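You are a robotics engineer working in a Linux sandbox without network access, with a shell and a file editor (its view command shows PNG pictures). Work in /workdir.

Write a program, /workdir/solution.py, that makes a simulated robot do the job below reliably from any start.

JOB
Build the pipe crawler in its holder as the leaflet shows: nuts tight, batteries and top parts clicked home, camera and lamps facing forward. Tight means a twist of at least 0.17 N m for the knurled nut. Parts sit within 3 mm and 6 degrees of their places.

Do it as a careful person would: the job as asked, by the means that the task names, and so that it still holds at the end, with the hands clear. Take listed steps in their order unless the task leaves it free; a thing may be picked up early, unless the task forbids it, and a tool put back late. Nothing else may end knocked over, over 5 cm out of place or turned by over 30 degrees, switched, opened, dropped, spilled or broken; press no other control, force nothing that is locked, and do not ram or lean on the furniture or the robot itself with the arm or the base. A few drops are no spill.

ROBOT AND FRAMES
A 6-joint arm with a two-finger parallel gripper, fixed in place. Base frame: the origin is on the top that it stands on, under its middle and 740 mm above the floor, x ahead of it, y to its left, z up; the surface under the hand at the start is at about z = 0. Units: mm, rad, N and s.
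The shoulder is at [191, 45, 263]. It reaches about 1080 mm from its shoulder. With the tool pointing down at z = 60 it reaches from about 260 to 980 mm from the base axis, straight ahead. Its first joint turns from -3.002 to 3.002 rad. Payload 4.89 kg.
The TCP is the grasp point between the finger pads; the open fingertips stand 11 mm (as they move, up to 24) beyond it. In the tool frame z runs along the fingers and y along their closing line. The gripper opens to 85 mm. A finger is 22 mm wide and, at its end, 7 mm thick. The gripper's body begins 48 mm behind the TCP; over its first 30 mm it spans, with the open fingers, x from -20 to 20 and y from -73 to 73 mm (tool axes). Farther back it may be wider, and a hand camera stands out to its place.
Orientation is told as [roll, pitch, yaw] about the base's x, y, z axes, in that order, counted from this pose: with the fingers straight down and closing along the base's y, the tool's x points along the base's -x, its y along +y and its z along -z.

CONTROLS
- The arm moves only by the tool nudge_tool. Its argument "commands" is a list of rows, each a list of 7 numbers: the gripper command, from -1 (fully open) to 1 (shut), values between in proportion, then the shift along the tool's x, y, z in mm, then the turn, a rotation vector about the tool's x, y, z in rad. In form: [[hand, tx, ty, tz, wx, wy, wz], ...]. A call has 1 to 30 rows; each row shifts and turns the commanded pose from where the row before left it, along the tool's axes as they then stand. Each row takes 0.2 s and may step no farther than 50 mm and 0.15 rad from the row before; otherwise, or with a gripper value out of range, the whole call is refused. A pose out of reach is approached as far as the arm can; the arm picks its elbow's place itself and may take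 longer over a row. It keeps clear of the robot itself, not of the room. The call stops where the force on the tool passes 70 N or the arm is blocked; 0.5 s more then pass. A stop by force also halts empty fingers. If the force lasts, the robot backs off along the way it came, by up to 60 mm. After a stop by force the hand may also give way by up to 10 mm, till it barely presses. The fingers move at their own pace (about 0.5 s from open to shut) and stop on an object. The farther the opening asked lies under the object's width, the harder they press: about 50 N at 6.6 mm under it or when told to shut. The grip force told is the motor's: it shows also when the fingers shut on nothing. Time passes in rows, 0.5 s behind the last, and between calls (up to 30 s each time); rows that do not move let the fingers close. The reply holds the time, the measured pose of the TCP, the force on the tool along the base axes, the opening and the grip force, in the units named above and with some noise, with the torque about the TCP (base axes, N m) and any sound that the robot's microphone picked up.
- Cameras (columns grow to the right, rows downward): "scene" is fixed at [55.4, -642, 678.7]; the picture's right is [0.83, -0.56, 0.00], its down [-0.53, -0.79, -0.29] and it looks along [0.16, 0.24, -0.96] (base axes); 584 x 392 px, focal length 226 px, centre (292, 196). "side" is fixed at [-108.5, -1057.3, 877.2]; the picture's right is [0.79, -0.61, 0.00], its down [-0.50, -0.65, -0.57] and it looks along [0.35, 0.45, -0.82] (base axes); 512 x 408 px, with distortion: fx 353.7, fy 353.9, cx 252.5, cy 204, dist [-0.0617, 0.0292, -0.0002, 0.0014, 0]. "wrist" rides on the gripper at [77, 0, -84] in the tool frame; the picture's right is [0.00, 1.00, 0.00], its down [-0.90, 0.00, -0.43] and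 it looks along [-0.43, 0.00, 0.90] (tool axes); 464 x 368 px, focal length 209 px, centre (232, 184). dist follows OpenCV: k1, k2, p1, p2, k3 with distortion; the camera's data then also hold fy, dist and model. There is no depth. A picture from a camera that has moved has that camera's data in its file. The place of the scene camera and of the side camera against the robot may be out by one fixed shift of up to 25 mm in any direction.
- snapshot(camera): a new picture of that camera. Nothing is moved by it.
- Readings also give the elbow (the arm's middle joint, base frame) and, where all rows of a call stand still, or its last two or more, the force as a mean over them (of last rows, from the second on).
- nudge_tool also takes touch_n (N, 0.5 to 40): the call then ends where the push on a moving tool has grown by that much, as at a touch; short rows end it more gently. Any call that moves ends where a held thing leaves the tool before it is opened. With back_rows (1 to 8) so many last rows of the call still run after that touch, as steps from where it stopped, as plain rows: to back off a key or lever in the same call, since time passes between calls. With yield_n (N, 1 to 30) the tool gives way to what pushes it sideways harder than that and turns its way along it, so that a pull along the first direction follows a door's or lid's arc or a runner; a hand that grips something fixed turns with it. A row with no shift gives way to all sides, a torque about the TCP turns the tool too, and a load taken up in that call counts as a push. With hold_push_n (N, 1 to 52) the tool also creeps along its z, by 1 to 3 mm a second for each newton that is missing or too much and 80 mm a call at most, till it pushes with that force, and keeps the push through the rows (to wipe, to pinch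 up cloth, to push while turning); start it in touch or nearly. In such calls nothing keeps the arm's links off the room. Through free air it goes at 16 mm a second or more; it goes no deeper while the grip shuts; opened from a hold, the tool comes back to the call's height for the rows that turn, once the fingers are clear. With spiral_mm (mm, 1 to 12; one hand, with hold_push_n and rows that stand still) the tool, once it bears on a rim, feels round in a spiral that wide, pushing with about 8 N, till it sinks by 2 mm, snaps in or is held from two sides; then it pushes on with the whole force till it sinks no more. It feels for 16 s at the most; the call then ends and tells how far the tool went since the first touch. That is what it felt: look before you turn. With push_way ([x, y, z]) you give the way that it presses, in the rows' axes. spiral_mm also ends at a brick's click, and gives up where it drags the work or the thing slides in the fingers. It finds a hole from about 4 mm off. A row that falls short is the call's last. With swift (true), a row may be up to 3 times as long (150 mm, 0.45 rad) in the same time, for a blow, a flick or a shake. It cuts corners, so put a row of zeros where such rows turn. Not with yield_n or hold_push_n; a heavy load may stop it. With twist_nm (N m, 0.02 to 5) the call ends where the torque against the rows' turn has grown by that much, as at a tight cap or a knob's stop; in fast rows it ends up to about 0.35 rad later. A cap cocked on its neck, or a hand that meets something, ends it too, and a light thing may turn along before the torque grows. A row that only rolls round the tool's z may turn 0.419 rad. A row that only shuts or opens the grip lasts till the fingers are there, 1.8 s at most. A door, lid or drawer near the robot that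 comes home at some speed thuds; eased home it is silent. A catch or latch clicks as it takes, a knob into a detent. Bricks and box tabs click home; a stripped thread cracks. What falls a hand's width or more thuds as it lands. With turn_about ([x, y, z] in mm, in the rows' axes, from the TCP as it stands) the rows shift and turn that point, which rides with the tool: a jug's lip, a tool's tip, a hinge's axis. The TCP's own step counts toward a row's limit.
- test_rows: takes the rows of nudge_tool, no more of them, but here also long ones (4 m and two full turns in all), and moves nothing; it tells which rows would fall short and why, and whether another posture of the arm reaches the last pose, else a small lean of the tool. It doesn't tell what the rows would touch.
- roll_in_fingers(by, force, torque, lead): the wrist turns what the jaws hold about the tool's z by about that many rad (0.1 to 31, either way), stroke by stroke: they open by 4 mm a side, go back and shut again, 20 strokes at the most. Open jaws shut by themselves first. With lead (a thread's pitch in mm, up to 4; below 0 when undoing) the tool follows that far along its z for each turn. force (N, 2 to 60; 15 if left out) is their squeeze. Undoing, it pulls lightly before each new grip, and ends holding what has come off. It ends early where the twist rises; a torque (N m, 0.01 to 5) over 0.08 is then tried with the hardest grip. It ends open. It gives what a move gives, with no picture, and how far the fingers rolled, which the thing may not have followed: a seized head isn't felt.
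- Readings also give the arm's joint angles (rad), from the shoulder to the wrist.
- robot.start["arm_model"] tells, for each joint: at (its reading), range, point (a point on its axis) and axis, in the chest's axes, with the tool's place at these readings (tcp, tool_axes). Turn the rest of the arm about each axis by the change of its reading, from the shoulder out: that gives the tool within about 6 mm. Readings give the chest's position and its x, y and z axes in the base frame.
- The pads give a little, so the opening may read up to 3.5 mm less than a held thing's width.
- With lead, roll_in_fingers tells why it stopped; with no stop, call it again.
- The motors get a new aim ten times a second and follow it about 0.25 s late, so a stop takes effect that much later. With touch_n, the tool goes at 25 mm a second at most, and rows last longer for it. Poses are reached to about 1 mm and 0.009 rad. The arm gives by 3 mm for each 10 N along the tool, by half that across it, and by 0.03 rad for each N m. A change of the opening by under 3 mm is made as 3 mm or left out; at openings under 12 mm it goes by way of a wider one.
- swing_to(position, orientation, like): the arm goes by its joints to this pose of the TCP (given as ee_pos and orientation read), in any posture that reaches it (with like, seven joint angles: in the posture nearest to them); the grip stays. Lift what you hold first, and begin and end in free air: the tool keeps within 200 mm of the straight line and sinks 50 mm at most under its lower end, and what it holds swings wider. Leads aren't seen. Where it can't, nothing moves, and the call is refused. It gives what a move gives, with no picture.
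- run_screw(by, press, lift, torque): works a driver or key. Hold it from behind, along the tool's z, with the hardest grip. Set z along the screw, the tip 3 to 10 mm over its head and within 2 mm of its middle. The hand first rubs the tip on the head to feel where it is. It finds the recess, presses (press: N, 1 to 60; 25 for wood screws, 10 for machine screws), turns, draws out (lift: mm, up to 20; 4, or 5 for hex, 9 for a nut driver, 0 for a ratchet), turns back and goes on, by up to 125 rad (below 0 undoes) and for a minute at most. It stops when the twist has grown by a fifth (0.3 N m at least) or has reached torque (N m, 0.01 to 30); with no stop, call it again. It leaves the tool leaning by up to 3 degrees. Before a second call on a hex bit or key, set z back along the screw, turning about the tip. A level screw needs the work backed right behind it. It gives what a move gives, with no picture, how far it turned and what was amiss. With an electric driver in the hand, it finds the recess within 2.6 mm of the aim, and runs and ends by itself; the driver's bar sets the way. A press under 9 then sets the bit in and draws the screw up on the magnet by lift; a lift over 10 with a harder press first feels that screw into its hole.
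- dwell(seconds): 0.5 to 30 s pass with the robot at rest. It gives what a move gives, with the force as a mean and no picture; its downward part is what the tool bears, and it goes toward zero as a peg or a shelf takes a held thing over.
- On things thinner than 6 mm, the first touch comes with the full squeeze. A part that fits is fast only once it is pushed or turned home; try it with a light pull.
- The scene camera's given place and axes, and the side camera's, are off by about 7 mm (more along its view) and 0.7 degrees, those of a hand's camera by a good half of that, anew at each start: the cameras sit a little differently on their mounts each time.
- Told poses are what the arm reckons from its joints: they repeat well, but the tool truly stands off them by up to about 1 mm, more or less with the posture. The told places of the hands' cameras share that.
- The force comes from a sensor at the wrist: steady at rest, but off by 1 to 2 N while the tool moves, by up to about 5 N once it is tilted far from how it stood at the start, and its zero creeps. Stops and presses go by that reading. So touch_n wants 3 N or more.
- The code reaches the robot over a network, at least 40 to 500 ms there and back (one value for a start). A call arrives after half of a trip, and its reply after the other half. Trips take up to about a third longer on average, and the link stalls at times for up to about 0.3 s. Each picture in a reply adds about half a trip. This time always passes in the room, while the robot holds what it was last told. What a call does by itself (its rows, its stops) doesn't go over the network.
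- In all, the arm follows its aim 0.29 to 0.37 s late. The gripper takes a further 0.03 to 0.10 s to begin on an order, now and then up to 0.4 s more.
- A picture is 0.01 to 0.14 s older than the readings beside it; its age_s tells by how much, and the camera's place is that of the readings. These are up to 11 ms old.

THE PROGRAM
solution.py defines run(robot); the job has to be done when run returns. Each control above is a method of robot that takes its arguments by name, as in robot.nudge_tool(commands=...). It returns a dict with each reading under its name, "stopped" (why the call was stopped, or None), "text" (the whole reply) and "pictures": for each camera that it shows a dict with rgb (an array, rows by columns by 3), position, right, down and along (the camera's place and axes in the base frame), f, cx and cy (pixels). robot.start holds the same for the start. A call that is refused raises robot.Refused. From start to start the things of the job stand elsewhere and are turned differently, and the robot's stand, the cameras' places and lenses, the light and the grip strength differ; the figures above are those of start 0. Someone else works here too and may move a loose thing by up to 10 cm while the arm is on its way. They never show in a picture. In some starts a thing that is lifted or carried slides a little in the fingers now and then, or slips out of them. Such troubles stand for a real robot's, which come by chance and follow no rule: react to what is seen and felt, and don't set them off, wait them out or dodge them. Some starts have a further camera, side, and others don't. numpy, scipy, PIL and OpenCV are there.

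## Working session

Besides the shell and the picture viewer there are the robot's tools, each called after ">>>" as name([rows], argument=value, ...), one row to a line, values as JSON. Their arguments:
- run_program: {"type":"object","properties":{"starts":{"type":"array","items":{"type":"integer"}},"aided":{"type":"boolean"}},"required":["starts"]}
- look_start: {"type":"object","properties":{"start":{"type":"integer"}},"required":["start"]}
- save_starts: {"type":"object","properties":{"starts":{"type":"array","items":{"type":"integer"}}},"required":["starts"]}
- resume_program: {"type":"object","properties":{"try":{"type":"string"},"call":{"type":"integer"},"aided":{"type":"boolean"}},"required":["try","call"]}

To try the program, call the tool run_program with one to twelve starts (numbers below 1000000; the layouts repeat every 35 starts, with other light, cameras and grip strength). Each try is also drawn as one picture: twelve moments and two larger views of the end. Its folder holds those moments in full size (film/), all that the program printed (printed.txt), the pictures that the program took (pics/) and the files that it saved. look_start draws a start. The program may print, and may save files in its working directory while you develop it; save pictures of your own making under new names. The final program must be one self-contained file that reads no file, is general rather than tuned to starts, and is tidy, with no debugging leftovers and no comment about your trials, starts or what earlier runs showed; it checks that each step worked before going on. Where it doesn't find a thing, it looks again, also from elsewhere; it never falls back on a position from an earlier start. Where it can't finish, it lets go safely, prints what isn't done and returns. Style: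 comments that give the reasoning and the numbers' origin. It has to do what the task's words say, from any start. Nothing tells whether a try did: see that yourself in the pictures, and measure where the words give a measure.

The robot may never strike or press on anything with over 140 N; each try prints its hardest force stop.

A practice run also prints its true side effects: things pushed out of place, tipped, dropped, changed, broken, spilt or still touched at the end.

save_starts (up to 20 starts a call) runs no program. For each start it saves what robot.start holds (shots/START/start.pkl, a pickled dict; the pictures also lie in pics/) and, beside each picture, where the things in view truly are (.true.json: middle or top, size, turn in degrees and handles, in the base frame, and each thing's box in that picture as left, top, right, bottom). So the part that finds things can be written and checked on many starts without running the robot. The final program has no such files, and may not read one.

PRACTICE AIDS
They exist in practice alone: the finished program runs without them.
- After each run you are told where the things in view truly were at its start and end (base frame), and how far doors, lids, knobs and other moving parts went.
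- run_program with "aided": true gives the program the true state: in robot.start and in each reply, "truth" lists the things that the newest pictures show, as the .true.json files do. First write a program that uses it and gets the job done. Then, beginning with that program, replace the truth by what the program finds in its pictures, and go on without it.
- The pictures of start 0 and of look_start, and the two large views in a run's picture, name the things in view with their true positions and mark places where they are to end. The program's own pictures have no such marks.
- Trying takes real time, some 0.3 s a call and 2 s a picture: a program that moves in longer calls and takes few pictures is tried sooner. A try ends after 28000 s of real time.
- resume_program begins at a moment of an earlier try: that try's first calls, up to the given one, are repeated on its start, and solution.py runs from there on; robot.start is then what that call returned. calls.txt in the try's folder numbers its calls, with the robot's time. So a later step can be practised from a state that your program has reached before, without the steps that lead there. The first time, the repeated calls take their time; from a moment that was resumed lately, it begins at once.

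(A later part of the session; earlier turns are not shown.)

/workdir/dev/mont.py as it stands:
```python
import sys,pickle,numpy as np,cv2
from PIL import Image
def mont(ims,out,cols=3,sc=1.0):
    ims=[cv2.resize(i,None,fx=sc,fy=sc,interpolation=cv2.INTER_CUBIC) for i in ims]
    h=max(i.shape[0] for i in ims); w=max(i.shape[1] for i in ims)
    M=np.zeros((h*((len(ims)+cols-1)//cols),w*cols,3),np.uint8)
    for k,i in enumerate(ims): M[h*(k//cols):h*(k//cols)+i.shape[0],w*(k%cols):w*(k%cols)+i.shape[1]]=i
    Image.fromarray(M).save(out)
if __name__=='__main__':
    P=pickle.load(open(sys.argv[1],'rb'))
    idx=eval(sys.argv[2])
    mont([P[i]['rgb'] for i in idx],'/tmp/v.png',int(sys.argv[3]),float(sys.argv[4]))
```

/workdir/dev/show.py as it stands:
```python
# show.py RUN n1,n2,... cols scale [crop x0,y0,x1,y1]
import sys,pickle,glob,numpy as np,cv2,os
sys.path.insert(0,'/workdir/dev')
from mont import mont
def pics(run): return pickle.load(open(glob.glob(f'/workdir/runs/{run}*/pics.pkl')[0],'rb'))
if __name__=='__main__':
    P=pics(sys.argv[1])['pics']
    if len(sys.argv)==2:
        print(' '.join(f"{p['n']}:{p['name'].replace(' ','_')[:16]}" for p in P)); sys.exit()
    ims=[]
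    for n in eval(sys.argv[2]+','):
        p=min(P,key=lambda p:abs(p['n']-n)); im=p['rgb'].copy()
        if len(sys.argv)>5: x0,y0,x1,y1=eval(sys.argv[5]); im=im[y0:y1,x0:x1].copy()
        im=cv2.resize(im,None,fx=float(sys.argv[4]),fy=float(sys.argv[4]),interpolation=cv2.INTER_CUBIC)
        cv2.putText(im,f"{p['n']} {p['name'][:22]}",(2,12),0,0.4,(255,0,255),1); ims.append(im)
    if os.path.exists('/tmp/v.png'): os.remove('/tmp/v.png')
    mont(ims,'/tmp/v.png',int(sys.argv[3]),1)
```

>>> run_program(starts=[185,186,187,188,189,190,191,192,193,194,195,196], aided=true)

```text
start 185: the program ran to its end; ended at 1247 s after 368 calls; force stops 0; side effects: none; picture: runs/016_start185/film.png
truly, at the start (base frame, mm): wheel axle middle [790.0, -218.0, 33.0], turned -18.0 degrees; wheel axle middle [499.0, -90.0, 33.0], turned -40.0 degrees; gear motor middle [401.0, -253.0, 19.0], turned 111.0 degrees; crawler cover middle [560.0, -493.0, 18.0], turned 136.0 degrees; battery pack middle [527.0, -319.0, 12.0], turned -114.0 degrees; knurled nut middle [865.0, -401.0, 8.0], turned 119.0 degrees; battery pack middle [420.0, 80.0, 12.0], turned 63.0 degrees; knurled nut middle [980.0, -226.0, 8.0], turned 68.0 degrees; camera mast middle [803.0, -368.0, 12.0], turned 82.0 degrees; camera head middle [627.0, -65.0, 16.0], turned 15.0 degrees; head lamp middle [837.0, -709.0, 10.0], turned -158.0 degrees; head lamp middle [848.0, -508.0, 10.0], turned -80.0 degrees; stub antenna middle [749.0, -496.0, 8.0], turned -11.0 degrees; crawler hull middle [629.0, -247.0, 52.0], turned -45.0 degrees
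truly, at the end (base frame, mm): wheel axle middle [685.0, -304.0, 38.0], turned -45.0 degrees; wheel axle middle [574.0, -192.0, 38.0], turned -45.0 degrees; gear motor middle [629.0, -248.0, 46.0], turned 135.0 degrees; crawler cover middle [628.0, -248.0, 61.0], turned -45.0 degrees; battery pack middle [603.0, -221.0, 46.0], turned -45.0 degrees; knurled nut middle [587.0, -205.0, 78.0], turned 114.0 degrees; battery pack middle [655.0, -274.0, 46.0], turned -45.0 degrees; knurled nut middle [672.0, -290.0, 78.0], turned 49.0 degrees; camera mast middle [628.0, -248.0, 95.0], turned -45.0 degrees; camera head middle [630.0, -249.0, 131.0], turned -45.0 degrees; head lamp middle [707.0, -305.0, 85.0], turned -45.0 degrees; head lamp middle [684.0, -327.0, 85.0], turned -45.0 degrees; stub antenna middle [562.0, -181.0, 99.0], turned -45.0 degrees; crawler hull middle [629.0, -248.0, 52.0], turned -45.0 degrees; crawler leaflet middle [673.0, 101.0, 133.0], turned -43.0 degrees
head lamp: the fingers missed it
the crawler is built
cpu 77 pics 75

start 186: the program ran to its end; ended at 1500 s after 416 calls; force stops 0; side effects: none; picture: runs/016_start186/film.png
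truly, at the start (base frame, mm): wheel axle middle [282.0, -311.0, 33.0], turned -47.0 degrees; wheel axle middle [377.0, -140.0, 33.0], turned -41.0 degrees; gear motor middle [378.0, -278.0, 19.0], turned 164.0 degrees; crawler cover middle [897.0, -337.0, 18.0], turned -18.0 degrees; battery pack middle [415.0, -413.0, 12.0], turned 81.0 degrees; knurled nut middle [539.0, -542.0, 8.0], turned 45.0 degrees; battery pack middle [501.0, -75.0, 12.0], turned -111.0 degrees; knurled nut middle [763.0, -463.0, 8.0], turned 19.0 degrees; camera mast middle [629.0, -209.0, 12.0], turned -61.0 degrees; camera head middle [511.0, -452.0, 16.0], turned 179.0 degrees; head lamp middle [682.0, -552.0, 10.0], turned -18.0 degrees; head lamp middle [672.0, -446.0, 10.0], turned 106.0 degrees; stub antenna middle [643.0, -655.0, 8.0], turned -68.0 degrees; crawler leaflet middle [621.0, 29.0, 133.0], turned -43.0 degrees; crawler hull middle [559.0, -318.0, 52.0], turned -45.0 degrees
truly, at the end (base frame, mm): wheel axle middle [615.0, -375.0, 38.0], turned -45.0 degrees; wheel axle middle [504.0, -262.0, 38.0], turned -45.0 degrees; gear motor middle [559.0, -318.0, 46.0], turned 135.0 degrees; crawler cover middle [559.0, -318.0, 61.0], turned -45.0 degrees; battery pack middle [533.0, -292.0, 46.0], turned -45.0 degrees; knurled nut middle [517.0, -276.0, 78.0], turned 68.0 degrees; battery pack middle [586.0, -344.0, 46.0], turned 135.0 degrees; knurled nut middle [602.0, -360.0, 78.0], turned 6.0 degrees; camera mast middle [559.0, -318.0, 95.0], turned -45.0 degrees; camera head middle [561.0, -319.0, 131.0], turned -45.0 degrees; head lamp middle [638.0, -375.0, 85.0], turned -45.0 degrees; head lamp middle [615.0, -397.0, 85.0], turned -45.0 degrees; stub antenna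 middle [493.0, -251.0, 99.0], turned -46.0 degrees; crawler hull middle [559.0, -318.0, 52.0], turned -45.0 degrees; crawler leaflet middle [621.0, 29.0, 133.0], turned -43.0 degrees
wheel axle: it slipped from the grip
cover: it does not go in
the camera mast may have shifted in its seat
the crawler is built
cpu 82 pics 88

start 187: the program ran to its end; ended at 1275 s after 355 calls; force stops 0; side effects: none; picture: runs/016_start187/film.png
truly, at the start (base frame, mm): wheel axle middle [498.0, -308.0, 33.0], turned 42.0 degrees; wheel axle middle [312.0, -1.0, 33.0], turned -70.0 degrees; gear motor middle [644.0, -112.0, 19.0], turned 159.0 degrees; crawler cover middle [848.0, -204.0, 18.0], turned 116.0 degrees; battery pack middle [612.0, -381.0, 12.0], turned -32.0 degrees; knurled nut middle [756.0, -679.0, 8.0], turned 31.0 degrees; battery pack middle [459.0, -146.0, 12.0], turned 69.0 degrees; knurled nut middle [830.0, -406.0, 8.0], turned -65.0 degrees; camera mast middle [905.0, -531.0, 12.0], turned -26.0 degrees; camera head middle [598.0, -599.0, 16.0], turned -30.0 degrees; head lamp middle [710.0, -443.0, 10.0], turned 146.0 degrees; head lamp middle [996.0, -482.0, 10.0], turned -62.0 degrees; stub antenna middle [748.0, -387.0, 8.0], turned 94.0 degrees; crawler leaflet middle [687.0, 134.0, 133.0], turned -46.0 degrees; crawler hull middle [629.0, -247.0, 52.0], turned -45.0 degrees
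truly, at the end (base frame, mm): wheel axle middle [574.0, -192.0, 38.0], turned 136.0 degrees; wheel axle middle [686.0, -302.0, 38.0], turned -44.0 degrees; gear motor middle [630.0, -247.0, 46.0], turned -44.0 degrees; crawler cover middle [629.0, -246.0, 61.0], turned -44.0 degrees; battery pack middle [656.0, -273.0, 46.0], turned 136.0 degrees; knurled nut middle [673.0, -289.0, 78.0], turned 27.0 degrees; battery pack middle [603.0, -222.0, 46.0], turned 136.0 degrees; knurled nut middle [587.0, -206.0, 78.0], turned -77.0 degrees; camera mast middle [629.0, -246.0, 95.0], turned -44.0 degrees; camera head middle [631.0, -248.0, 131.0], turned -44.0 degrees; head lamp middle [687.0, -325.0, 85.0], turned -44.0 degrees; head lamp middle [709.0, -302.0, 85.0], turned -46.0 degrees; stub antenna middle [562.0, -181.0, 99.0], turned -45.0 degrees; crawler hull middle [630.0, -247.0, 52.0], turned -44.0 degrees; crawler leaflet middle [687.0, 134.0, 133.0], turned -46.0 degrees
the camera mast may have shifted in its seat
the crawler is built
cpu 63 pics 70

start 188: the program ran to its end; ended at 1366 s after 382 calls; force stops 0; side effects: none; picture: runs/016_start188/film.png
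truly, at the start (base frame, mm): wheel axle middle [614.0, -384.0, 33.0], turned -47.0 degrees; wheel axle middle [547.0, -242.0, 33.0], turned 76.0 degrees; gear motor middle [381.0, -58.0, 19.0], turned -36.0 degrees; crawler cover middle [936.0, -130.0, 18.0], turned 17.0 degrees; battery pack middle [399.0, -341.0, 12.0], turned 52.0 degrees; knurled nut middle [927.0, -229.0, 8.0], turned -120.0 degrees; battery pack middle [326.0, -350.0, 12.0], turned -165.0 degrees; knurled nut middle [912.0, -350.0, 8.0], turned -52.0 degrees; camera mast middle [840.0, 61.0, 12.0], turned -125.0 degrees; camera head middle [611.0, 17.0, 16.0], turned 53.0 degrees; head lamp middle [659.0, -274.0, 10.0], turned 55.0 degrees; head lamp middle [756.0, -273.0, 10.0], turned -20.0 degrees; stub antenna middle [774.0, -158.0, 8.0], turned -50.0 degrees; crawler hull middle [620.0, -130.0, 52.0], turned 0.0 degrees; crawler leaflet middle [517.0, 184.0, 133.0], turned 3.0 degrees
truly, at the end (base frame, mm): wheel axle middle [699.0, -129.0, 38.0], turned 0.0 degrees; wheel axle middle [541.0, -129.0, 38.0], turned -180.0 degrees; gear motor middle [620.0, -130.0, 46.0], turned -180.0 degrees; crawler cover middle [620.0, -130.0, 61.0], turned -1.0 degrees; battery pack middle [583.0, -130.0, 46.0], turned 0.0 degrees; knurled nut middle [560.0, -130.0, 78.0], turned -127.0 degrees; battery pack middle [657.0, -130.0, 46.0], turned 0.0 degrees; knurled nut middle [680.0, -129.0, 78.0], turned -24.0 degrees; camera mast middle [620.0, -130.0, 95.0], turned 179.0 degrees; camera head middle [623.0, -130.0, 131.0], turned -1.0 degrees; head lamp middle [717.0, -115.0, 85.0], turned -1.0 degrees; head lamp middle [716.0, -147.0, 85.0], turned -1.0 degrees; stub antenna middle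 [526.0, -129.0, 99.0], turned -1.0 degrees; crawler hull middle [620.0, -130.0, 52.0], turned 0.0 degrees; crawler leaflet middle [517.0, 184.0, 133.0], turned 3.0 degrees
camera mast: the spot is not free
the crawler is built
cpu 194 pics 94

start 189: the program ran to its end; ended at 1395 s after 401 calls; force stops 0; side effects: none; picture: runs/016_start189/film.png
truly, at the start (base frame, mm): wheel axle middle [611.0, -109.0, 33.0], turned 51.0 degrees; wheel axle middle [324.0, 30.0, 33.0], turned -15.0 degrees; gear motor middle [272.0, -104.0, 19.0], turned -161.0 degrees; crawler cover middle [784.0, -373.0, 18.0], turned 122.0 degrees; battery pack middle [437.0, -228.0, 12.0], turned 60.0 degrees; knurled nut middle [636.0, -397.0, 8.0], turned -45.0 degrees; battery pack middle [397.0, -155.0, 12.0], turned 172.0 degrees; knurled nut middle [704.0, -451.0, 8.0], turned -17.0 degrees; camera mast middle [490.0, -597.0, 12.0], turned 125.0 degrees; camera head middle [439.0, -354.0, 16.0], turned -138.0 degrees; head lamp middle [743.0, -186.0, 10.0], turned -62.0 degrees; head lamp middle [611.0, -562.0, 10.0], turned -156.0 degrees; stub antenna middle [481.0, -447.0, 8.0], turned 130.0 degrees; crawler hull middle [559.0, -247.0, 52.0], turned -45.0 degrees; crawler leaflet middle [690.0, 62.0, 133.0], turned -47.0 degrees
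truly, at the end (base frame, mm): wheel axle middle [503.0, -192.0, 38.0], turned -45.0 degrees; wheel axle middle [615.0, -304.0, 38.0], turned -45.0 degrees; gear motor middle [559.0, -247.0, 46.0], turned -45.0 degrees; crawler cover middle [559.0, -247.0, 61.0], turned -45.0 degrees; battery pack middle [533.0, -221.0, 46.0], turned -45.0 degrees; knurled nut middle [517.0, -205.0, 78.0], turned -62.0 degrees; battery pack middle [586.0, -273.0, 46.0], turned -45.0 degrees; knurled nut middle [602.0, -290.0, 78.0], turned -49.0 degrees; camera mast middle [559.0, -247.0, 95.0], turned 135.0 degrees; camera head middle [560.0, -249.0, 131.0], turned -45.0 degrees; head lamp middle [615.0, -326.0, 85.0], turned -45.0 degrees; head lamp middle [638.0, -304.0, 85.0], turned -45.0 degrees; stub antenna middle [492.0, -181.0, 99.0], turned -46.0 degrees; crawler hull middle [559.0, -247.0, 52.0], turned -45.0 degrees; crawler leaflet middle [690.0, 62.0, 133.0], turned -47.0 degrees
wheel axle: something is in the way
camera head: it slipped from the grip
the crawler is built
cpu 81 pics 87

start 190: the program ran to its end; ended at 1379 s after 408 calls; force stops 0; side effects: none; picture: runs/016_start190/film.png
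truly, at the start (base frame, mm): wheel axle middle [319.0, -260.0, 33.0], turned -110.0 degrees; wheel axle middle [308.0, -6.0, 33.0], turned 110.0 degrees; gear motor middle [407.0, -66.0, 19.0], turned 88.0 degrees; crawler cover middle [785.0, -328.0, 18.0], turned 136.0 degrees; battery pack middle [449.0, -281.0, 12.0], turned 146.0 degrees; knurled nut middle [597.0, -514.0, 8.0], turned -56.0 degrees; battery pack middle [541.0, -106.0, 12.0], turned 86.0 degrees; knurled nut middle [590.0, -144.0, 8.0], turned -30.0 degrees; camera mast middle [720.0, -558.0, 12.0], turned 108.0 degrees; camera head middle [512.0, -462.0, 16.0], turned -81.0 degrees; head lamp middle [685.0, -510.0, 10.0], turned -164.0 degrees; head lamp middle [814.0, -562.0, 10.0], turned 115.0 degrees; stub antenna middle [693.0, -431.0, 8.0], turned 112.0 degrees; crawler leaflet middle [634.0, 91.0, 133.0], turned -39.0 degrees; crawler hull middle [559.0, -247.0, 52.0], turned -45.0 degrees
truly, at the end (base frame, mm): wheel axle middle [500.0, -193.0, 38.0], turned -43.0 degrees; wheel axle middle [615.0, -302.0, 38.0], turned 137.0 degrees; gear motor middle [558.0, -247.0, 46.0], turned 136.0 degrees; crawler cover middle [559.0, -248.0, 61.0], turned -44.0 degrees; battery pack middle [532.0, -221.0, 46.0], turned 137.0 degrees; knurled nut middle [602.0, -289.0, 78.0], turned -54.0 degrees; battery pack middle [585.0, -273.0, 46.0], turned 136.0 degrees; knurled nut middle [515.0, -205.0, 78.0], turned -40.0 degrees; camera mast middle [559.0, -248.0, 95.0], turned -134.0 degrees; camera head middle [560.0, -250.0, 131.0], turned -44.0 degrees; head lamp middle [617.0, -326.0, 85.0], turned -44.0 degrees; head lamp middle [639.0, -303.0, 85.0], turned -46.0 degrees; stub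 antenna middle [491.0, -183.0, 99.0], turned -134.0 degrees; crawler hull middle [558.0, -247.0, 52.0], turned -44.0 degrees; crawler leaflet middle [634.0, 91.0, 133.0], turned -39.0 degrees
wheel axle: it slipped from the grip
battery pack: it slipped from the grip
the crawler is built
cpu 81 pics 88

start 191: the program ran to its end; ended at 1205 s after 342 calls; force stops 0; side effects: none; picture: runs/016_start191/film.png
truly, at the start (base frame, mm): wheel axle middle [467.0, -338.0, 33.0], turned 2.0 degrees; wheel axle middle [416.0, -95.0, 33.0], turned 38.0 degrees; gear motor middle [337.0, 12.0, 19.0], turned -143.0 degrees; crawler cover middle [875.0, -377.0, 18.0], turned -44.0 degrees; battery pack middle [631.0, -423.0, 12.0], turned 135.0 degrees; knurled nut middle [500.0, -144.0, 8.0], turned -170.0 degrees; battery pack middle [668.0, -158.0, 12.0], turned -29.0 degrees; knurled nut middle [818.0, -711.0, 8.0], turned 166.0 degrees; camera mast middle [813.0, -439.0, 12.0], turned 99.0 degrees; camera head middle [530.0, -583.0, 16.0], turned -108.0 degrees; head lamp middle [719.0, -267.0, 10.0], turned 81.0 degrees; head lamp middle [557.0, -512.0, 10.0], turned -56.0 degrees; stub antenna middle [766.0, -397.0, 8.0], turned -145.0 degrees; crawler leaflet middle [714.0, 15.0, 133.0], turned -44.0 degrees; crawler hull middle [594.0, -283.0, 52.0], turned -45.0 degrees
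truly, at the end (base frame, mm): wheel axle middle [538.0, -227.0, 38.0], turned -45.0 degrees; wheel axle middle [649.0, -340.0, 38.0], turned -45.0 degrees; gear motor middle [593.0, -283.0, 46.0], turned -45.0 degrees; crawler cover middle [593.0, -283.0, 61.0], turned -45.0 degrees; battery pack middle [620.0, -309.0, 46.0], turned -45.0 degrees; knurled nut middle [551.0, -240.0, 78.0], turned 157.0 degrees; battery pack middle [567.0, -257.0, 46.0], turned -45.0 degrees; knurled nut middle [636.0, -325.0, 78.0], turned 123.0 degrees; camera mast middle [593.0, -283.0, 95.0], turned -45.0 degrees; camera head middle [595.0, -284.0, 132.0], turned -45.0 degrees; head lamp middle [650.0, -362.0, 85.0], turned -45.0 degrees; head lamp middle [673.0, -339.0, 85.0], turned -45.0 degrees; stub antenna middle [527.0, -216.0, 99.0], turned -135.0 degrees; crawler hull middle [594.0, -283.0, 52.0], turned -45.0 degrees; crawler leaflet middle [714.0, 15.0, 133.0], turned -44.0 degrees
the crawler is built
cpu 62 pics 73

start 192: the program ran to its end; ended at 1357 s after 426 calls; force stops 0; side effects: none; picture: runs/016_start192/film.png
truly, at the start (base frame, mm): wheel axle middle [1001.0, -156.0, 33.0], turned -65.0 degrees; wheel axle middle [764.0, -172.0, 33.0], turned 52.0 degrees; gear motor middle [805.0, -319.0, 18.0], turned -16.0 degrees; crawler cover middle [103.0, -311.0, 17.0], turned -171.0 degrees; battery pack middle [664.0, -145.0, 12.0], turned -146.0 degrees; knurled nut middle [492.0, -440.0, 7.0], turned 136.0 degrees; battery pack middle [637.0, -38.0, 12.0], turned -90.0 degrees; knurled nut middle [522.0, -74.0, 7.0], turned -131.0 degrees; camera mast middle [337.0, -124.0, 12.0], turned 37.0 degrees; camera head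 middle [410.0, -347.0, 16.0], turned -148.0 degrees; head lamp middle [385.0, -273.0, 10.0], turned -172.0 degrees; head lamp middle [415.0, -137.0, 10.0], turned -43.0 degrees; stub antenna middle [307.0, -273.0, 8.0], turned -61.0 degrees; crawler hull middle [530.0, -220.0, 52.0], turned -180.0 degrees; crawler leaflet middle [807.0, -487.0, 133.0], turned 175.0 degrees
truly, at the end (base frame, mm): wheel axle middle [450.0, -220.0, 38.0], turned 0.0 degrees; wheel axle middle [608.0, -219.0, 38.0], turned 0.0 degrees; gear motor middle [529.0, -219.0, 45.0], turned 0.0 degrees; crawler cover middle [530.0, -220.0, 61.0], turned -180.0 degrees; battery pack middle [493.0, -220.0, 45.0], turned 180.0 degrees; knurled nut middle [470.0, -220.0, 78.0], turned -123.0 degrees; battery pack middle [567.0, -220.0, 45.0], turned 0.0 degrees; knurled nut middle [590.0, -220.0, 78.0], turned -66.0 degrees; camera mast middle [530.0, -220.0, 95.0], turned 0.0 degrees; camera head middle [528.0, -220.0, 131.0], turned -179.0 degrees; head lamp middle [434.0, -237.0, 85.0], turned -179.0 degrees; head lamp middle [434.0, -205.0, 85.0], turned -180.0 degrees; stub antenna middle [624.0, -220.0, 99.0], turned -90.0 degrees; crawler hull middle [530.0, -220.0, 52.0], turned -180.0 degrees; crawler leaflet middle [807.0, -487.0, 133.0], turned 175.0 degrees
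battery pack: it slipped from the grip
battery pack: it slipped from the grip
cover: something is in the way
antenna: it slipped from the grip
antenna: the spot is not free
the crawler is built
cpu 95 pics 98

start 193: the program ran to its end; ended at 1392 s after 456 calls; force stops 0; side effects: none; picture: runs/016_start193/film.png
truly, at the start (base frame, mm): wheel axle middle [349.0, -452.0, 33.0], turned -35.0 degrees; wheel axle middle [286.0, -160.0, 33.0], turned 122.0 degrees; gear motor middle [410.0, -67.0, 19.0], turned 44.0 degrees; crawler cover middle [864.0, -329.0, 18.0], turned -20.0 degrees; battery pack middle [473.0, -193.0, 12.0], turned -75.0 degrees; knurled nut middle [808.0, -557.0, 8.0], turned -53.0 degrees; battery pack middle [634.0, -250.0, 12.0], turned -102.0 degrees; knurled nut middle [544.0, -462.0, 8.0], turned 143.0 degrees; camera mast middle [650.0, -527.0, 12.0], turned -46.0 degrees; camera head middle [451.0, -511.0, 16.0], turned -64.0 degrees; head lamp middle [752.0, -466.0, 10.0], turned -159.0 degrees; head lamp middle [766.0, -694.0, 10.0], turned -94.0 degrees; stub antenna middle [622.0, -670.0, 8.0], turned -125.0 degrees; crawler leaflet middle [644.0, -43.0, 133.0], turned -43.0 degrees; crawler hull middle [523.0, -353.0, 52.0], turned -45.0 degrees
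truly, at the end (base frame, mm): wheel axle middle [580.0, -407.0, 38.0], turned -45.0 degrees; wheel axle middle [468.0, -296.0, 38.0], turned 135.0 degrees; gear motor middle [524.0, -352.0, 46.0], turned -45.0 degrees; crawler cover middle [524.0, -353.0, 61.0], turned -45.0 degrees; battery pack middle [497.0, -326.0, 46.0], turned -45.0 degrees; knurled nut middle [566.0, -395.0, 78.0], turned -140.0 degrees; battery pack middle [550.0, -379.0, 46.0], turned -45.0 degrees; knurled nut middle [481.0, -310.0, 78.0], turned 121.0 degrees; camera mast middle [524.0, -353.0, 95.0], turned 136.0 degrees; camera head middle [526.0, -354.0, 131.0], turned -45.0 degrees; head lamp middle [581.0, -432.0, 85.0], turned -45.0 degrees; head lamp middle [604.0, -409.0, 85.0], turned -45.0 degrees; stub antenna middle [458.0, -286.0, 99.0], turned -44.0 degrees; crawler hull middle [523.0, -353.0, 52.0], turned -45.0 degrees; crawler leaflet middle [644.0, -43.0, 133.0], turned -43.0 degrees
gear motor: the fingers missed it
battery pack: it slipped from the grip
the crawler is built
cpu 93 pics 115

start 194: the program ran to its end; ended at 1223 s after 353 calls; force stops 0; side effects: none; picture: runs/016_start194/film.png
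truly, at the start (base frame, mm): wheel axle middle [452.0, -430.0, 33.0], turned 3.0 degrees; wheel axle middle [331.0, -121.0, 33.0], turned 62.0 degrees; gear motor middle [507.0, 6.0, 19.0], turned 170.0 degrees; crawler cover middle [827.0, -381.0, 18.0], turned -49.0 degrees; battery pack middle [393.0, 77.0, 12.0], turned 121.0 degrees; knurled nut middle [395.0, -251.0, 8.0], turned -109.0 degrees; battery pack middle [452.0, -92.0, 12.0], turned 93.0 degrees; knurled nut middle [700.0, -474.0, 8.0], turned -124.0 degrees; camera mast middle [917.0, -302.0, 12.0], turned -96.0 degrees; camera head middle [529.0, -615.0, 16.0], turned 62.0 degrees; head lamp middle [632.0, -471.0, 10.0], turned 112.0 degrees; head lamp middle [660.0, -361.0, 10.0], turned 57.0 degrees; stub antenna middle [778.0, -567.0, 8.0], turned 30.0 degrees; crawler hull middle [559.0, -247.0, 52.0], turned -45.0 degrees; crawler leaflet middle [645.0, 109.0, 133.0], turned -46.0 degrees
truly, at the end (base frame, mm): wheel axle middle [614.0, -303.0, 38.0], turned -45.0 degrees; wheel axle middle [503.0, -191.0, 38.0], turned 135.0 degrees; gear motor middle [559.0, -246.0, 46.0], turned -45.0 degrees; crawler cover middle [559.0, -247.0, 61.0], turned -45.0 degrees; battery pack middle [585.0, -273.0, 46.0], turned -45.0 degrees; knurled nut middle [516.0, -204.0, 78.0], turned -94.0 degrees; battery pack middle [533.0, -220.0, 46.0], turned 135.0 degrees; knurled nut middle [601.0, -289.0, 78.0], turned -105.0 degrees; camera mast middle [559.0, -247.0, 95.0], turned -45.0 degrees; camera head middle [561.0, -248.0, 131.0], turned -45.0 degrees; head lamp middle [638.0, -303.0, 85.0], turned -46.0 degrees; head lamp middle [615.0, -326.0, 85.0], turned -45.0 degrees; stub antenna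 middle [492.0, -180.0, 99.0], turned 136.0 degrees; crawler hull middle [559.0, -246.0, 52.0], turned -45.0 degrees; crawler leaflet middle [645.0, 109.0, 133.0], turned -46.0 degrees
battery pack: the fingers missed it
the crawler is built
cpu 73 pics 73

start 195: the program ran to its end; ended at 1366 s after 382 calls; force stops 0; side effects: none; picture: runs/016_start195/film.png
truly, at the start (base frame, mm): wheel axle middle [521.0, -206.0, 33.0], turned -84.0 degrees; wheel axle middle [298.0, -213.0, 33.0], turned 52.0 degrees; gear motor middle [397.0, -327.0, 19.0], turned 74.0 degrees; crawler cover middle [829.0, -561.0, 18.0], turned -33.0 degrees; battery pack middle [431.0, -432.0, 12.0], turned 10.0 degrees; knurled nut middle [658.0, -626.0, 8.0], turned -95.0 degrees; battery pack middle [432.0, -155.0, 12.0], turned -154.0 degrees; knurled nut middle [543.0, -517.0, 8.0], turned 78.0 degrees; camera mast middle [851.0, -396.0, 12.0], turned -54.0 degrees; camera head middle [689.0, -744.0, 16.0], turned 83.0 degrees; head lamp middle [688.0, -305.0, 10.0], turned -162.0 degrees; head lamp middle [671.0, -428.0, 10.0], turned 50.0 degrees; stub antenna middle [549.0, -610.0, 8.0], turned 34.0 degrees
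truly, at the end (base frame, mm): wheel axle middle [581.0, -407.0, 38.0], turned -44.0 degrees; wheel axle middle [467.0, -298.0, 38.0], turned 136.0 degrees; gear motor middle [523.0, -353.0, 46.0], turned -44.0 degrees; crawler cover middle [524.0, -353.0, 61.0], turned -44.0 degrees; battery pack middle [497.0, -327.0, 46.0], turned -44.0 degrees; knurled nut middle [566.0, -395.0, 78.0], turned -96.0 degrees; battery pack middle [550.0, -379.0, 46.0], turned -44.0 degrees; knurled nut middle [480.0, -311.0, 78.0], turned 59.0 degrees; camera mast middle [524.0, -353.0, 95.0], turned -135.0 degrees; camera head middle [526.0, -355.0, 131.0], turned -45.0 degrees; head lamp middle [604.0, -409.0, 85.0], turned -44.0 degrees; head lamp middle [582.0, -431.0, 85.0], turned -44.0 degrees; stub antenna middle [457.0, -287.0, 99.0], turned -134.0 degrees; crawler hull middle [523.0, -353.0, 52.0], turned -44.0 degrees; crawler leaflet middle [603.0, 5.0, 133.0], turned -40.0 degrees
gear motor: it slipped from the grip
the crawler is built
cpu 98 pics 85

start 196: the program ran to its end; ended at 1384 s after 370 calls; force stops 0; side effects: none; picture: runs/016_start196/film.png
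truly, at the start (base frame, mm): wheel axle middle [444.0, -357.0, 33.0], turned 18.0 degrees; wheel axle middle [611.0, -122.0, 33.0], turned 49.0 degrees; gear motor middle [374.0, -87.0, 19.0], turned 152.0 degrees; crawler cover middle [839.0, -184.0, 18.0], turned -154.0 degrees; battery pack middle [387.0, -239.0, 12.0], turned 174.0 degrees; knurled nut middle [319.0, -326.0, 8.0], turned -130.0 degrees; battery pack middle [361.0, 24.0, 12.0], turned 31.0 degrees; knurled nut middle [672.0, -200.0, 8.0], turned -166.0 degrees; camera mast middle [705.0, -425.0, 12.0], turned -138.0 degrees; camera head middle [616.0, -472.0, 16.0], turned -115.0 degrees; head lamp middle [799.0, -516.0, 10.0], turned 178.0 degrees; head lamp middle [555.0, -554.0, 10.0], turned -155.0 degrees; stub antenna middle [784.0, -675.0, 8.0], turned -64.0 degrees; crawler hull middle [559.0, -247.0, 52.0], turned -45.0 degrees
truly, at the end (base frame, mm): wheel axle middle [616.0, -303.0, 38.0], turned -45.0 degrees; wheel axle middle [504.0, -191.0, 38.0], turned -44.0 degrees; gear motor middle [560.0, -247.0, 46.0], turned -45.0 degrees; crawler cover middle [559.0, -247.0, 61.0], turned -45.0 degrees; battery pack middle [533.0, -221.0, 46.0], turned 135.0 degrees; knurled nut middle [602.0, -290.0, 78.0], turned -95.0 degrees; battery pack middle [586.0, -273.0, 46.0], turned -44.0 degrees; knurled nut middle [517.0, -205.0, 78.0], turned 174.0 degrees; camera mast middle [559.0, -247.0, 95.0], turned -135.0 degrees; camera head middle [561.0, -249.0, 131.0], turned -46.0 degrees; head lamp middle [639.0, -303.0, 85.0], turned -45.0 degrees; head lamp middle [616.0, -326.0, 85.0], turned -45.0 degrees; stub antenna middle [492.0, -181.0, 99.0], turned -45.0 degrees; crawler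 hull middle [559.0, -247.0, 52.0], turned -45.0 degrees; crawler leaflet middle [665.0, 95.0, 133.0], turned -43.0 degrees
battery pack: it slipped from the grip
battery pack: it slipped from the grip
the crawler is built
cpu 61 pics 78
```

```bash
cd /workdir; rm -rf dev/src_016; cp -r dev/src dev/src_016; for s in $(seq 185 196); do f=runs/016_start$s/log.txt; echo "$s snaps $(grep -c 'snap' $f) torque $(grep -c 'rose to the torque' $f) thud $(grep -c thud $f) crack $(grep -c crack $f) $(grep verdict $f | cut -c22-)"; done
```

```text
185 snaps 7 torque 2 thud 0 crack 0  hull z 52.0 axle 0.9/0.0/0/0 axle 0.2/0.0/0/0 motor 0.0/0.5/0/0 pack 0.9/0.4/0/0 pack 0.2/0.4/0/0 cover 1.0/-0.4/0/0 nut 0.7/-1.6/0/0 nut 0.7/-1.6/0/0 mast 1.0/-0.7/0/0 head 1.0/-1.0/1/0 antenna 1.8/-0.8/0/0 lamp 1.6/-0.8/0/0 lamp 1.3/-0.8/0/0
186 snaps 7 torque 2 thud 1 crack 0  hull z 52.0 axle 0.9/0.0/0/0 axle 1.1/0.0/0/0 motor 0.0/0.5/0/0 pack 0.2/0.4/0/0 pack 0.9/0.4/0/0 cover 0.0/-0.4/0/0 nut 0.6/-1.6/0/0 nut 0.7/-1.6/0/0 mast 0.0/-0.7/0/0 head 0.8/-1.0/0/0 antenna 1.3/-0.8/0/1 lamp 0.6/-0.8/0/0 lamp 0.5/-0.8/0/0
187 snaps 7 torque 2 thud 0 crack 0  hull z 52.0 axle 0.8/0.0/0/0 axle 0.8/0.0/0/0 motor 0.0/0.5/0/0 pack 0.8/0.4/0/0 pack 0.7/0.4/0/0 cover 1.4/-0.4/0/0 nut 0.7/-1.6/0/0 nut 0.4/-1.6/0/0 mast 1.4/-0.7/0/0 head 1.0/-1.0/0/0 antenna 1.8/-0.8/0/1 lamp 1.0/-0.8/0/0 lamp 1.2/-0.8/0/2
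188 snaps 7 torque 2 thud 0 crack 0  hull z 52.0 axle 1.0/0.0/0/0 axle 1.0/0.0/0/0 motor 0.0/0.5/0/0 pack 0.0/0.4/0/0 pack 0.0/0.4/0/0 cover 0.0/-0.4/0/1 nut 0.0/-1.6/0/0 nut 1.0/-1.6/0/0 mast 0.0/-0.7/0/1 head 0.6/-1.0/0/1 antenna 1.4/-0.8/0/1 lamp 1.0/-0.8/0/1 lamp 1.4/-0.8/0/1
189 snaps 7 torque 2 thud 1 crack 0  hull z 52.0 axle 0.9/0.0/0/0 axle 1.1/0.0/0/0 motor 0.0/0.5/0/0 pack 0.2/0.4/0/0 pack 0.9/0.4/0/0 cover 0.0/-0.4/0/0 nut 0.6/-1.6/0/0 nut 0.8/-1.6/0/0 mast 0.0/-0.7/0/0 head 0.8/-1.0/0/0 antenna 1.3/-0.8/0/1 lamp 0.6/-0.8/0/0 lamp 0.5/-0.8/0/0
190 snaps 7 torque 2 thud 1 crack 0  hull z 52.0 axle 1.5/0.0/0/1 axle 0.2/0.0/0/1 motor 0.0/0.5/0/0 pack 0.7/0.4/0/1 pack 0.5/0.4/0/0 cover 1.4/-0.4/0/0 nut 0.4/-1.6/0/0 nut 0.9/-1.6/0/0 mast 1.4/-0.7/0/0 head 1.4/-1.0/0/0 antenna 0.6/-0.8/0/0 lamp 1.3/-0.8/0/0 lamp 1.2/-0.8/0/2
191 snaps 7 torque 2 thud 0 crack 0  hull z 52.0 axle 0.2/0.0/0/0 axle 1.4/0.0/0/0 motor 1.0/0.5/0/0 pack 0.9/0.4/0/0 pack 0.2/0.4/0/0 cover 1.0/-0.4/0/0 nut 0.8/-1.6/0/0 nut 0.6/-1.6/0/0 mast 1.0/-0.7/0/0 head 1.0/0.0/2/0 antenna 1.8/-0.8/0/0 lamp 0.6/-0.8/0/0 lamp 0.6/-0.8/0/0
192 snaps 7 torque 2 thud 2 crack 0  hull z 52.0 axle 1.4/0.0/0/0 axle 1.0/0.0/0/0 motor 1.4/-0.5/0/0 pack 0.0/-0.6/0/0 pack 0.0/-0.6/0/0 cover 0.0/-0.4/0/0 nut 0.0/-1.6/0/0 nut 0.0/-1.6/0/0 mast 0.0/-0.7/0/0 head 0.4/-1.0/1/1 antenna 1.0/-0.8/0/0 lamp 1.0/-0.8/0/0 lamp 1.0/-0.8/0/1
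193 snaps 7 torque 2 thud 0 crack 0  hull z 52.0 axle 1.4/0.0/0/0 axle 2.2/0.0/0/0 motor 1.4/0.5/0/0 pack 0.9/0.4/0/0 pack 0.9/0.4/0/0 cover 1.0/-0.4/0/0 nut 0.7/-1.6/0/0 nut 0.7/-1.6/0/0 mast 1.0/-0.7/0/1 head 1.5/-1.0/0/0 antenna 1.5/-0.8/0/1 lamp 1.4/-0.8/0/0 lamp 1.9/-0.8/0/0
194 snaps 7 torque 2 thud 0 crack 0  hull z 52.0 axle 0.9/0.0/0/0 axle 1.4/0.0/0/0 motor 0.0/0.5/0/0 pack 0.2/0.4/1/0 pack 0.9/0.4/0/0 cover 1.0/-0.4/0/0 nut 0.7/-1.6/0/0 nut 0.7/-1.6/0/0 mast 1.0/-0.7/0/0 head 0.4/-1.0/0/0 antenna 1.3/-0.8/0/1 lamp 1.0/-0.8/0/0 lamp 0.5/-0.8/0/1
195 snaps 7 torque 2 thud 0 crack 0  hull z 52.0 axle 0.8/0.0/0/0 axle 1.5/0.0/0/0 motor 0.0/0.5/0/0 pack 0.7/0.4/0/0 pack 0.5/0.4/0/0 cover 1.0/-0.4/0/0 nut 0.4/-1.6/0/0 nut 0.4/-1.6/0/0 mast 1.0/-0.7/0/1 head 1.3/-1.0/1/1 antenna 1.7/-0.8/0/0 lamp 1.1/-0.8/0/0 lamp 1.2/-0.8/0/0
196 snaps 7 torque 2 thud 0 crack 0  hull z 52.0 axle 0.9/0.0/0/1 axle 1.1/0.0/0/0 motor 1.0/0.5/0/0 pack 0.2/0.4/0/0 pack 0.9/0.4/0/1 cover 0.0/-0.4/0/0 nut 0.6/-1.6/0/0 nut 0.8/-1.6/0/0 mast 0.0/-0.7/0/0 head 0.4/-1.0/1/1 antenna 1.3/-0.8/0/0 lamp 0.5/-0.8/0/0 lamp 1.0/-0.8/0/0
```

```bash
cd /workdir; for s in 186 188 189 192; do echo "== $s"; grep -B4 -A5 -E "in the way|does not|not in its|not free" runs/016_start$s/log.txt | cut -c1-200 | head -50; done
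```

```text
== 186
   #180 nudg {touch_: 4} d=[ 0.9 -0.7 12.4] F=[1.4, -0.5, -0.5] gap=58.1 stopped in row 25: TOUCH
   #181 nudg {hold_p: 10} d=[ 0.9 -0.8 12.3] F=[-0.1, -0.4, 8.1] gap=58.1 
   #183 nudg {hold_p: 12, spiral: 3} d=[ 1.2 -2.4 12.8] F=[1.3, -0.1, 6.4] gap=58.1 went: [0.2, -1.8, 0.3]
   #185 nudg {hold_p: 12, spiral: 6} d=[ 0.3 -1.4 12.9] F=[-0.7, -1.1, 6.7] gap=58.1 went: [-0.1, 0.3, 0.1]
cover: it does not go in
   #187 clasp gap 58.1 lean 2 force 42.1
   #190 nudg {touch_: 8} d=[ 780.7 -287.9   40.7] F=[0.9, 0.3, 0.3] gap=58.1 stopped in row 17: TOUCH
   #191 clasp gap 58.1 lean 0 force 42.1
   #194 nudg {touch_: 8} d=[ 779.3 -287.8   40.8] F=[0.5, 0.0, -0.4] gap=58.1 stopped in row 17: TOUCH
   #195 clasp gap 58.1 lean 0 force 41.9
== 188
#196 t=795 locate camera mast [0.68, 0.68] True err [ 0.4  1.  -0.4] 1deg tilt 101/101 z 12 
   #198 clasp gap 27.9 lean 35 force 49.5
#199 t=804 take move  gap 27.9 of 27.6  r 798  
   #201 nudg {touch_: 8} d=[ 643.3 -303.7   40.6] F=[-4.1, -0.9, -0.5] gap=27.9 stopped in row 18: TOUCH
camera mast: the spot is not free
   #202 clasp gap 27.9 lean 67 force 50.3
#208 t=831 recover 
#219 t=856 study camera mast [ 704. -385.   15.] [0.14, 0.65, 0.51, 0.41, 0.14] err [ 1.2  0.5 -0.2] 1deg tilt 0/0 z 24 cpu 14
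#219 t=856 find camera mast err [ 1.2  0.5 -0.2] 1deg tilt 0/0 z 24 [ 704. -384.   24.] cpu 16
#221 t=872 locate camera mast [0.59, 0.57] True err [ 1.2  0.9 -0.2] 1deg tilt 0/0 z 24 
== 189
   #51 clasp gap 36.0 lean 0 force 55.6
#52 t=126 take move  gap 36.0 of 35.8  r 440  
#59 t=145 locate wheel axle [0.79, 0.79] True err [-1.3 -0.   0.5] 1deg tilt 0/0 z 33 
   #60 nudg {touch_: 8} d=[ 640.  -134.6   88.8] F=[-0.8, 0.1, 1.2] gap=38.4 stopped in row 16: TOUCH
wheel axle: something is in the way
#62 t=153 recover 
#72 t=177 study wheel axle [ 664. -213.   29.] [0.78, 0.19, 0.19, 0.0, 0.8] err [-0.8  0.5 -0.5] 1deg tilt 0/61 z 34 
#72 t=177 find wheel axle err [-0.8  0.5 -0.5] 1deg tilt 0/61 z 34 [ 645. -167.   33.] cpu 4
#74 t=181 locate wheel axle [0.79, 0.78] True err [-0.6  1.  -0.4] 1deg tilt 0/61 z 34 
   #76 clasp gap 16.7 lean 1 force 55.8
== 192
   #156 nudg {touch_: 4} d=[ 0.3  0.2 13.9] F=[0.8, 0.0, -0.3] gap=36.0 stopped in row 9: TOUCH
   #157 nudg {hold_p: 50, spiral: 3} d=[0.2 0.3 0.6] F=[-0.4, 0.5, 1.3] gap=36.0 went: [-0.1, 0.1, -11.7] | heard: snap | stopped in row 5: SANK
#161 t=392 locate cover [0.79, 0.79] True err [ 1.2 -0.8  0.5] 0deg tilt 0/0 z 17 
   #162 nudg {touch_: 8} d=[ 185.6 -299.6   46.3] F=[1.2, -1.5, 0.2] gap=70.3 stopped in row 17: TOUCH
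cover: something is in the way
#164 t=401 recover 
#174 t=422 study cover [ 140. -257.   57.] [0.71, 0.8] err [-0.5 -0.9  0.3] 0deg tilt 0/0 z 17 cpu 4
#174 t=422 find cover err [-0.5 -0.9  0.3] 0deg tilt 0/0 z 17 [ 132. -248.   17.] cpu 6
#176 t=429 locate cover [0.75, 0.75] True err [ 0.4 -1.   0.4] 1deg tilt 0/0 z 17 
   #178 clasp gap 58.1 lean 42 force 52.5
--
#324 t=1094 locate antenna [0.75, 0.75] True err [-1.1 -0.7  0.5] 90deg tilt 98/98 z 8 
   #326 clasp gap 22.1 lean 28 force 52.8
#327 t=1102 take move  gap 22.1 of 21.8  r 605  
   #329 nudg {touch_: 8} d=[529.6 -33.7  75.6] F=[1.5, -1.9, 1.8] gap=22.3 stopped in row 7: TOUCH
antenna: the spot is not free
   #330 clasp gap 0.0 lean 70 force 43.1
#331 t=1112 recover 
#342 t=1136 study antenna [508. -24.  72.] [0.66, 0.66, 0.7] err [-0.8 -0.7 -0.4] 0deg tilt 0/0 z 28 
#342 t=1136 find antenna err [-0.8 -0.7 -0.4] 0deg tilt 0/0 z 28 [514. -28.  28.] 
#344 t=1139 locate antenna [0.71, 0.68] True err [-0.5 -0.9 -0.4] 0deg tilt 0/0 z 28 
```

```bash
cd /workdir; sed -n '/locate cover/,/in_seat cover/p' runs/016_start186/log.txt | cut -c1-200 | head -50; grep -n -B2 -A3 "slipped" runs/016_start186/log.txt | cut -c1-200; cd dev; python3 show.py 016_start186 | tr ' ' '\n' | sed -n '28,52p' | tr '\n' ' '
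```

```text
#173 t=469 locate cover [0.81, 0.81] True err [ 0.7  1.3 -0.5] 1deg tilt 0/0 z 18 
   #175 clasp gap 58.1 lean 1 force 42.5
#176 t=480 take seat  gap 58.1 of 58  r 902  
#178 t=483 measure_crawler [ 0.  0. -0.] [ 0. -0. -0.] 
   #180 nudg {touch_: 4} d=[ 0.9 -0.7 12.4] F=[1.4, -0.5, -0.5] gap=58.1 stopped in row 25: TOUCH
   #181 nudg {hold_p: 10} d=[ 0.9 -0.8 12.3] F=[-0.1, -0.4, 8.1] gap=58.1 
   #183 nudg {hold_p: 12, spiral: 3} d=[ 1.2 -2.4 12.8] F=[1.3, -0.1, 6.4] gap=58.1 went: [0.2, -1.8, 0.3]
   #185 nudg {hold_p: 12, spiral: 6} d=[ 0.3 -1.4 12.9] F=[-0.7, -1.1, 6.7] gap=58.1 went: [-0.1, 0.3, 0.1]
cover: it does not go in
   #187 clasp gap 58.1 lean 2 force 42.1
   #190 nudg {touch_: 8} d=[ 780.7 -287.9   40.7] F=[0.9, 0.3, 0.3] gap=58.1 stopped in row 17: TOUCH
   #191 clasp gap 58.1 lean 0 force 42.1
   #194 nudg {touch_: 8} d=[ 779.3 -287.8   40.8] F=[0.5, 0.0, -0.4] gap=58.1 stopped in row 17: TOUCH
   #195 clasp gap 58.1 lean 0 force 41.9
   #198 nudg {touch_: 8} d=[ 779.3 -287.9   40.5] F=[0.7, 0.0, 0.3] gap=58.1 stopped in row 17: TOUCH
   #199 clasp gap 58.1 lean 0 force 42.4
   #200 nudg {touch_: 8} d=[ 780.5 -288.2   40.7] F=[-0.4, 0.3, 0.5] gap=58.1 stopped in row 4: TOUCH
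#202 t=572 recover 
#213 t=598 study cover [ 778. -261.   57.] [0.78, 0.8] err [-0.1  0.6 -0.6] 0deg tilt 0/0 z 18 cpu 4
#213 t=598 find cover err [-0.1  0.6 -0.6] 0deg tilt 0/0 z 18 [ 780. -288.   17.] cpu 6
#215 t=605 locate cover [0.79, 0.78] True err [ 0.3  0.8 -0.6] 0deg tilt 0/0 z 18 
   #217 clasp gap 58.1 lean 14 force 42.7
#218 t=615 take move  gap 58.1 of 58  r 776  
#225 t=630 locate cover [0.78, 0.78] True err [ 0.7  1.3 -0.5] 0deg tilt 0/0 z 18 
   #227 clasp gap 58.1 lean 0 force 42.3
#228 t=641 take seat  gap 58.1 of 58  r 775  
#230 t=644 measure_crawler [ 0.  0. -0.] [ 0. -0. -0.] 
   #232 nudg {touch_: 4} d=[ 0.2 -0.1 26.3] F=[-0.1, 0.1, -0.4] gap=58.1 stopped in row 16: TOUCH
   #233 nudg {hold_p: 10} d=[ 0.4 -0.6 19.3] F=[-1.3, 1.7, 6.6] gap=58.1 
   #235 nudg {hold_p: 12, spiral: 3} d=[-1.5 -2.3 10.6] F=[0.0, 0.0, -0.4] gap=58.1 went: [-2.2, -2.2, -9.4] | stopped in row 5: SANK
   #236 nudg {hold_p: 12, spiral: 6} d=[-0.3 -0.7 -0.1] F=[0.1, 0.6, -0.7] gap=58.1 went: [0.9, 1.6, -10.7] | stopped in row 5: SANK
#242 t=684 in_seat cover 2 0.70 True [-0.4 -0.3  0.9] [ 0.1 -0.   0.1] err [ 0.8  0.2 -0.3] 0deg tilt 0/0 z 62 
8-#56 t=164 take seat  gap 16.8 of 16  r 347  
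9-   #57 nudg {} d=[ 528.  -230.6  156.8] F=[1.1, 0.0, -0.1] gap=0.0 heard: thud | stopped in row 6: the held thing left the tool
10:wheel axle: it slipped from the grip
11-   #58 clasp gap 0.0 lean 0 force 35.0
12-#59 t=169 recover 
13-#70 t=197 study wheel axle [ 414. -243.   29.] [0.16, 0.16, 0.67, 0.68, 0.25] err [ 0.4 -0.1 -0.8] 3deg tilt 0/18 z 34 cpu 3
68:find_wheel_axle/ 70:find_wheel_axle/ 72:locate_wheel_axl 77:fit_in_wheel_axl 83:fit_in_wheel_axl 85:fit_in_wheel_axl 87:locate_wheel_axl 92:fit_in_wheel_axl 100:fit_in_wheel_axl 102:fit_in_wheel_axl 104:locate_gear_moto 109:fit_in_gear_moto 115:fit_in_gear_moto 117:fit_in_gear_moto 119:locate_battery_p 129:locate_battery_p 134:fit_in_battery_p 141:locate_battery_p 151:locate_battery_p 161:locate_battery_p 166:fit_in_battery_p 173:locate_cover 178:fit_in_cover 204:find_cover 206:find_cover 
```

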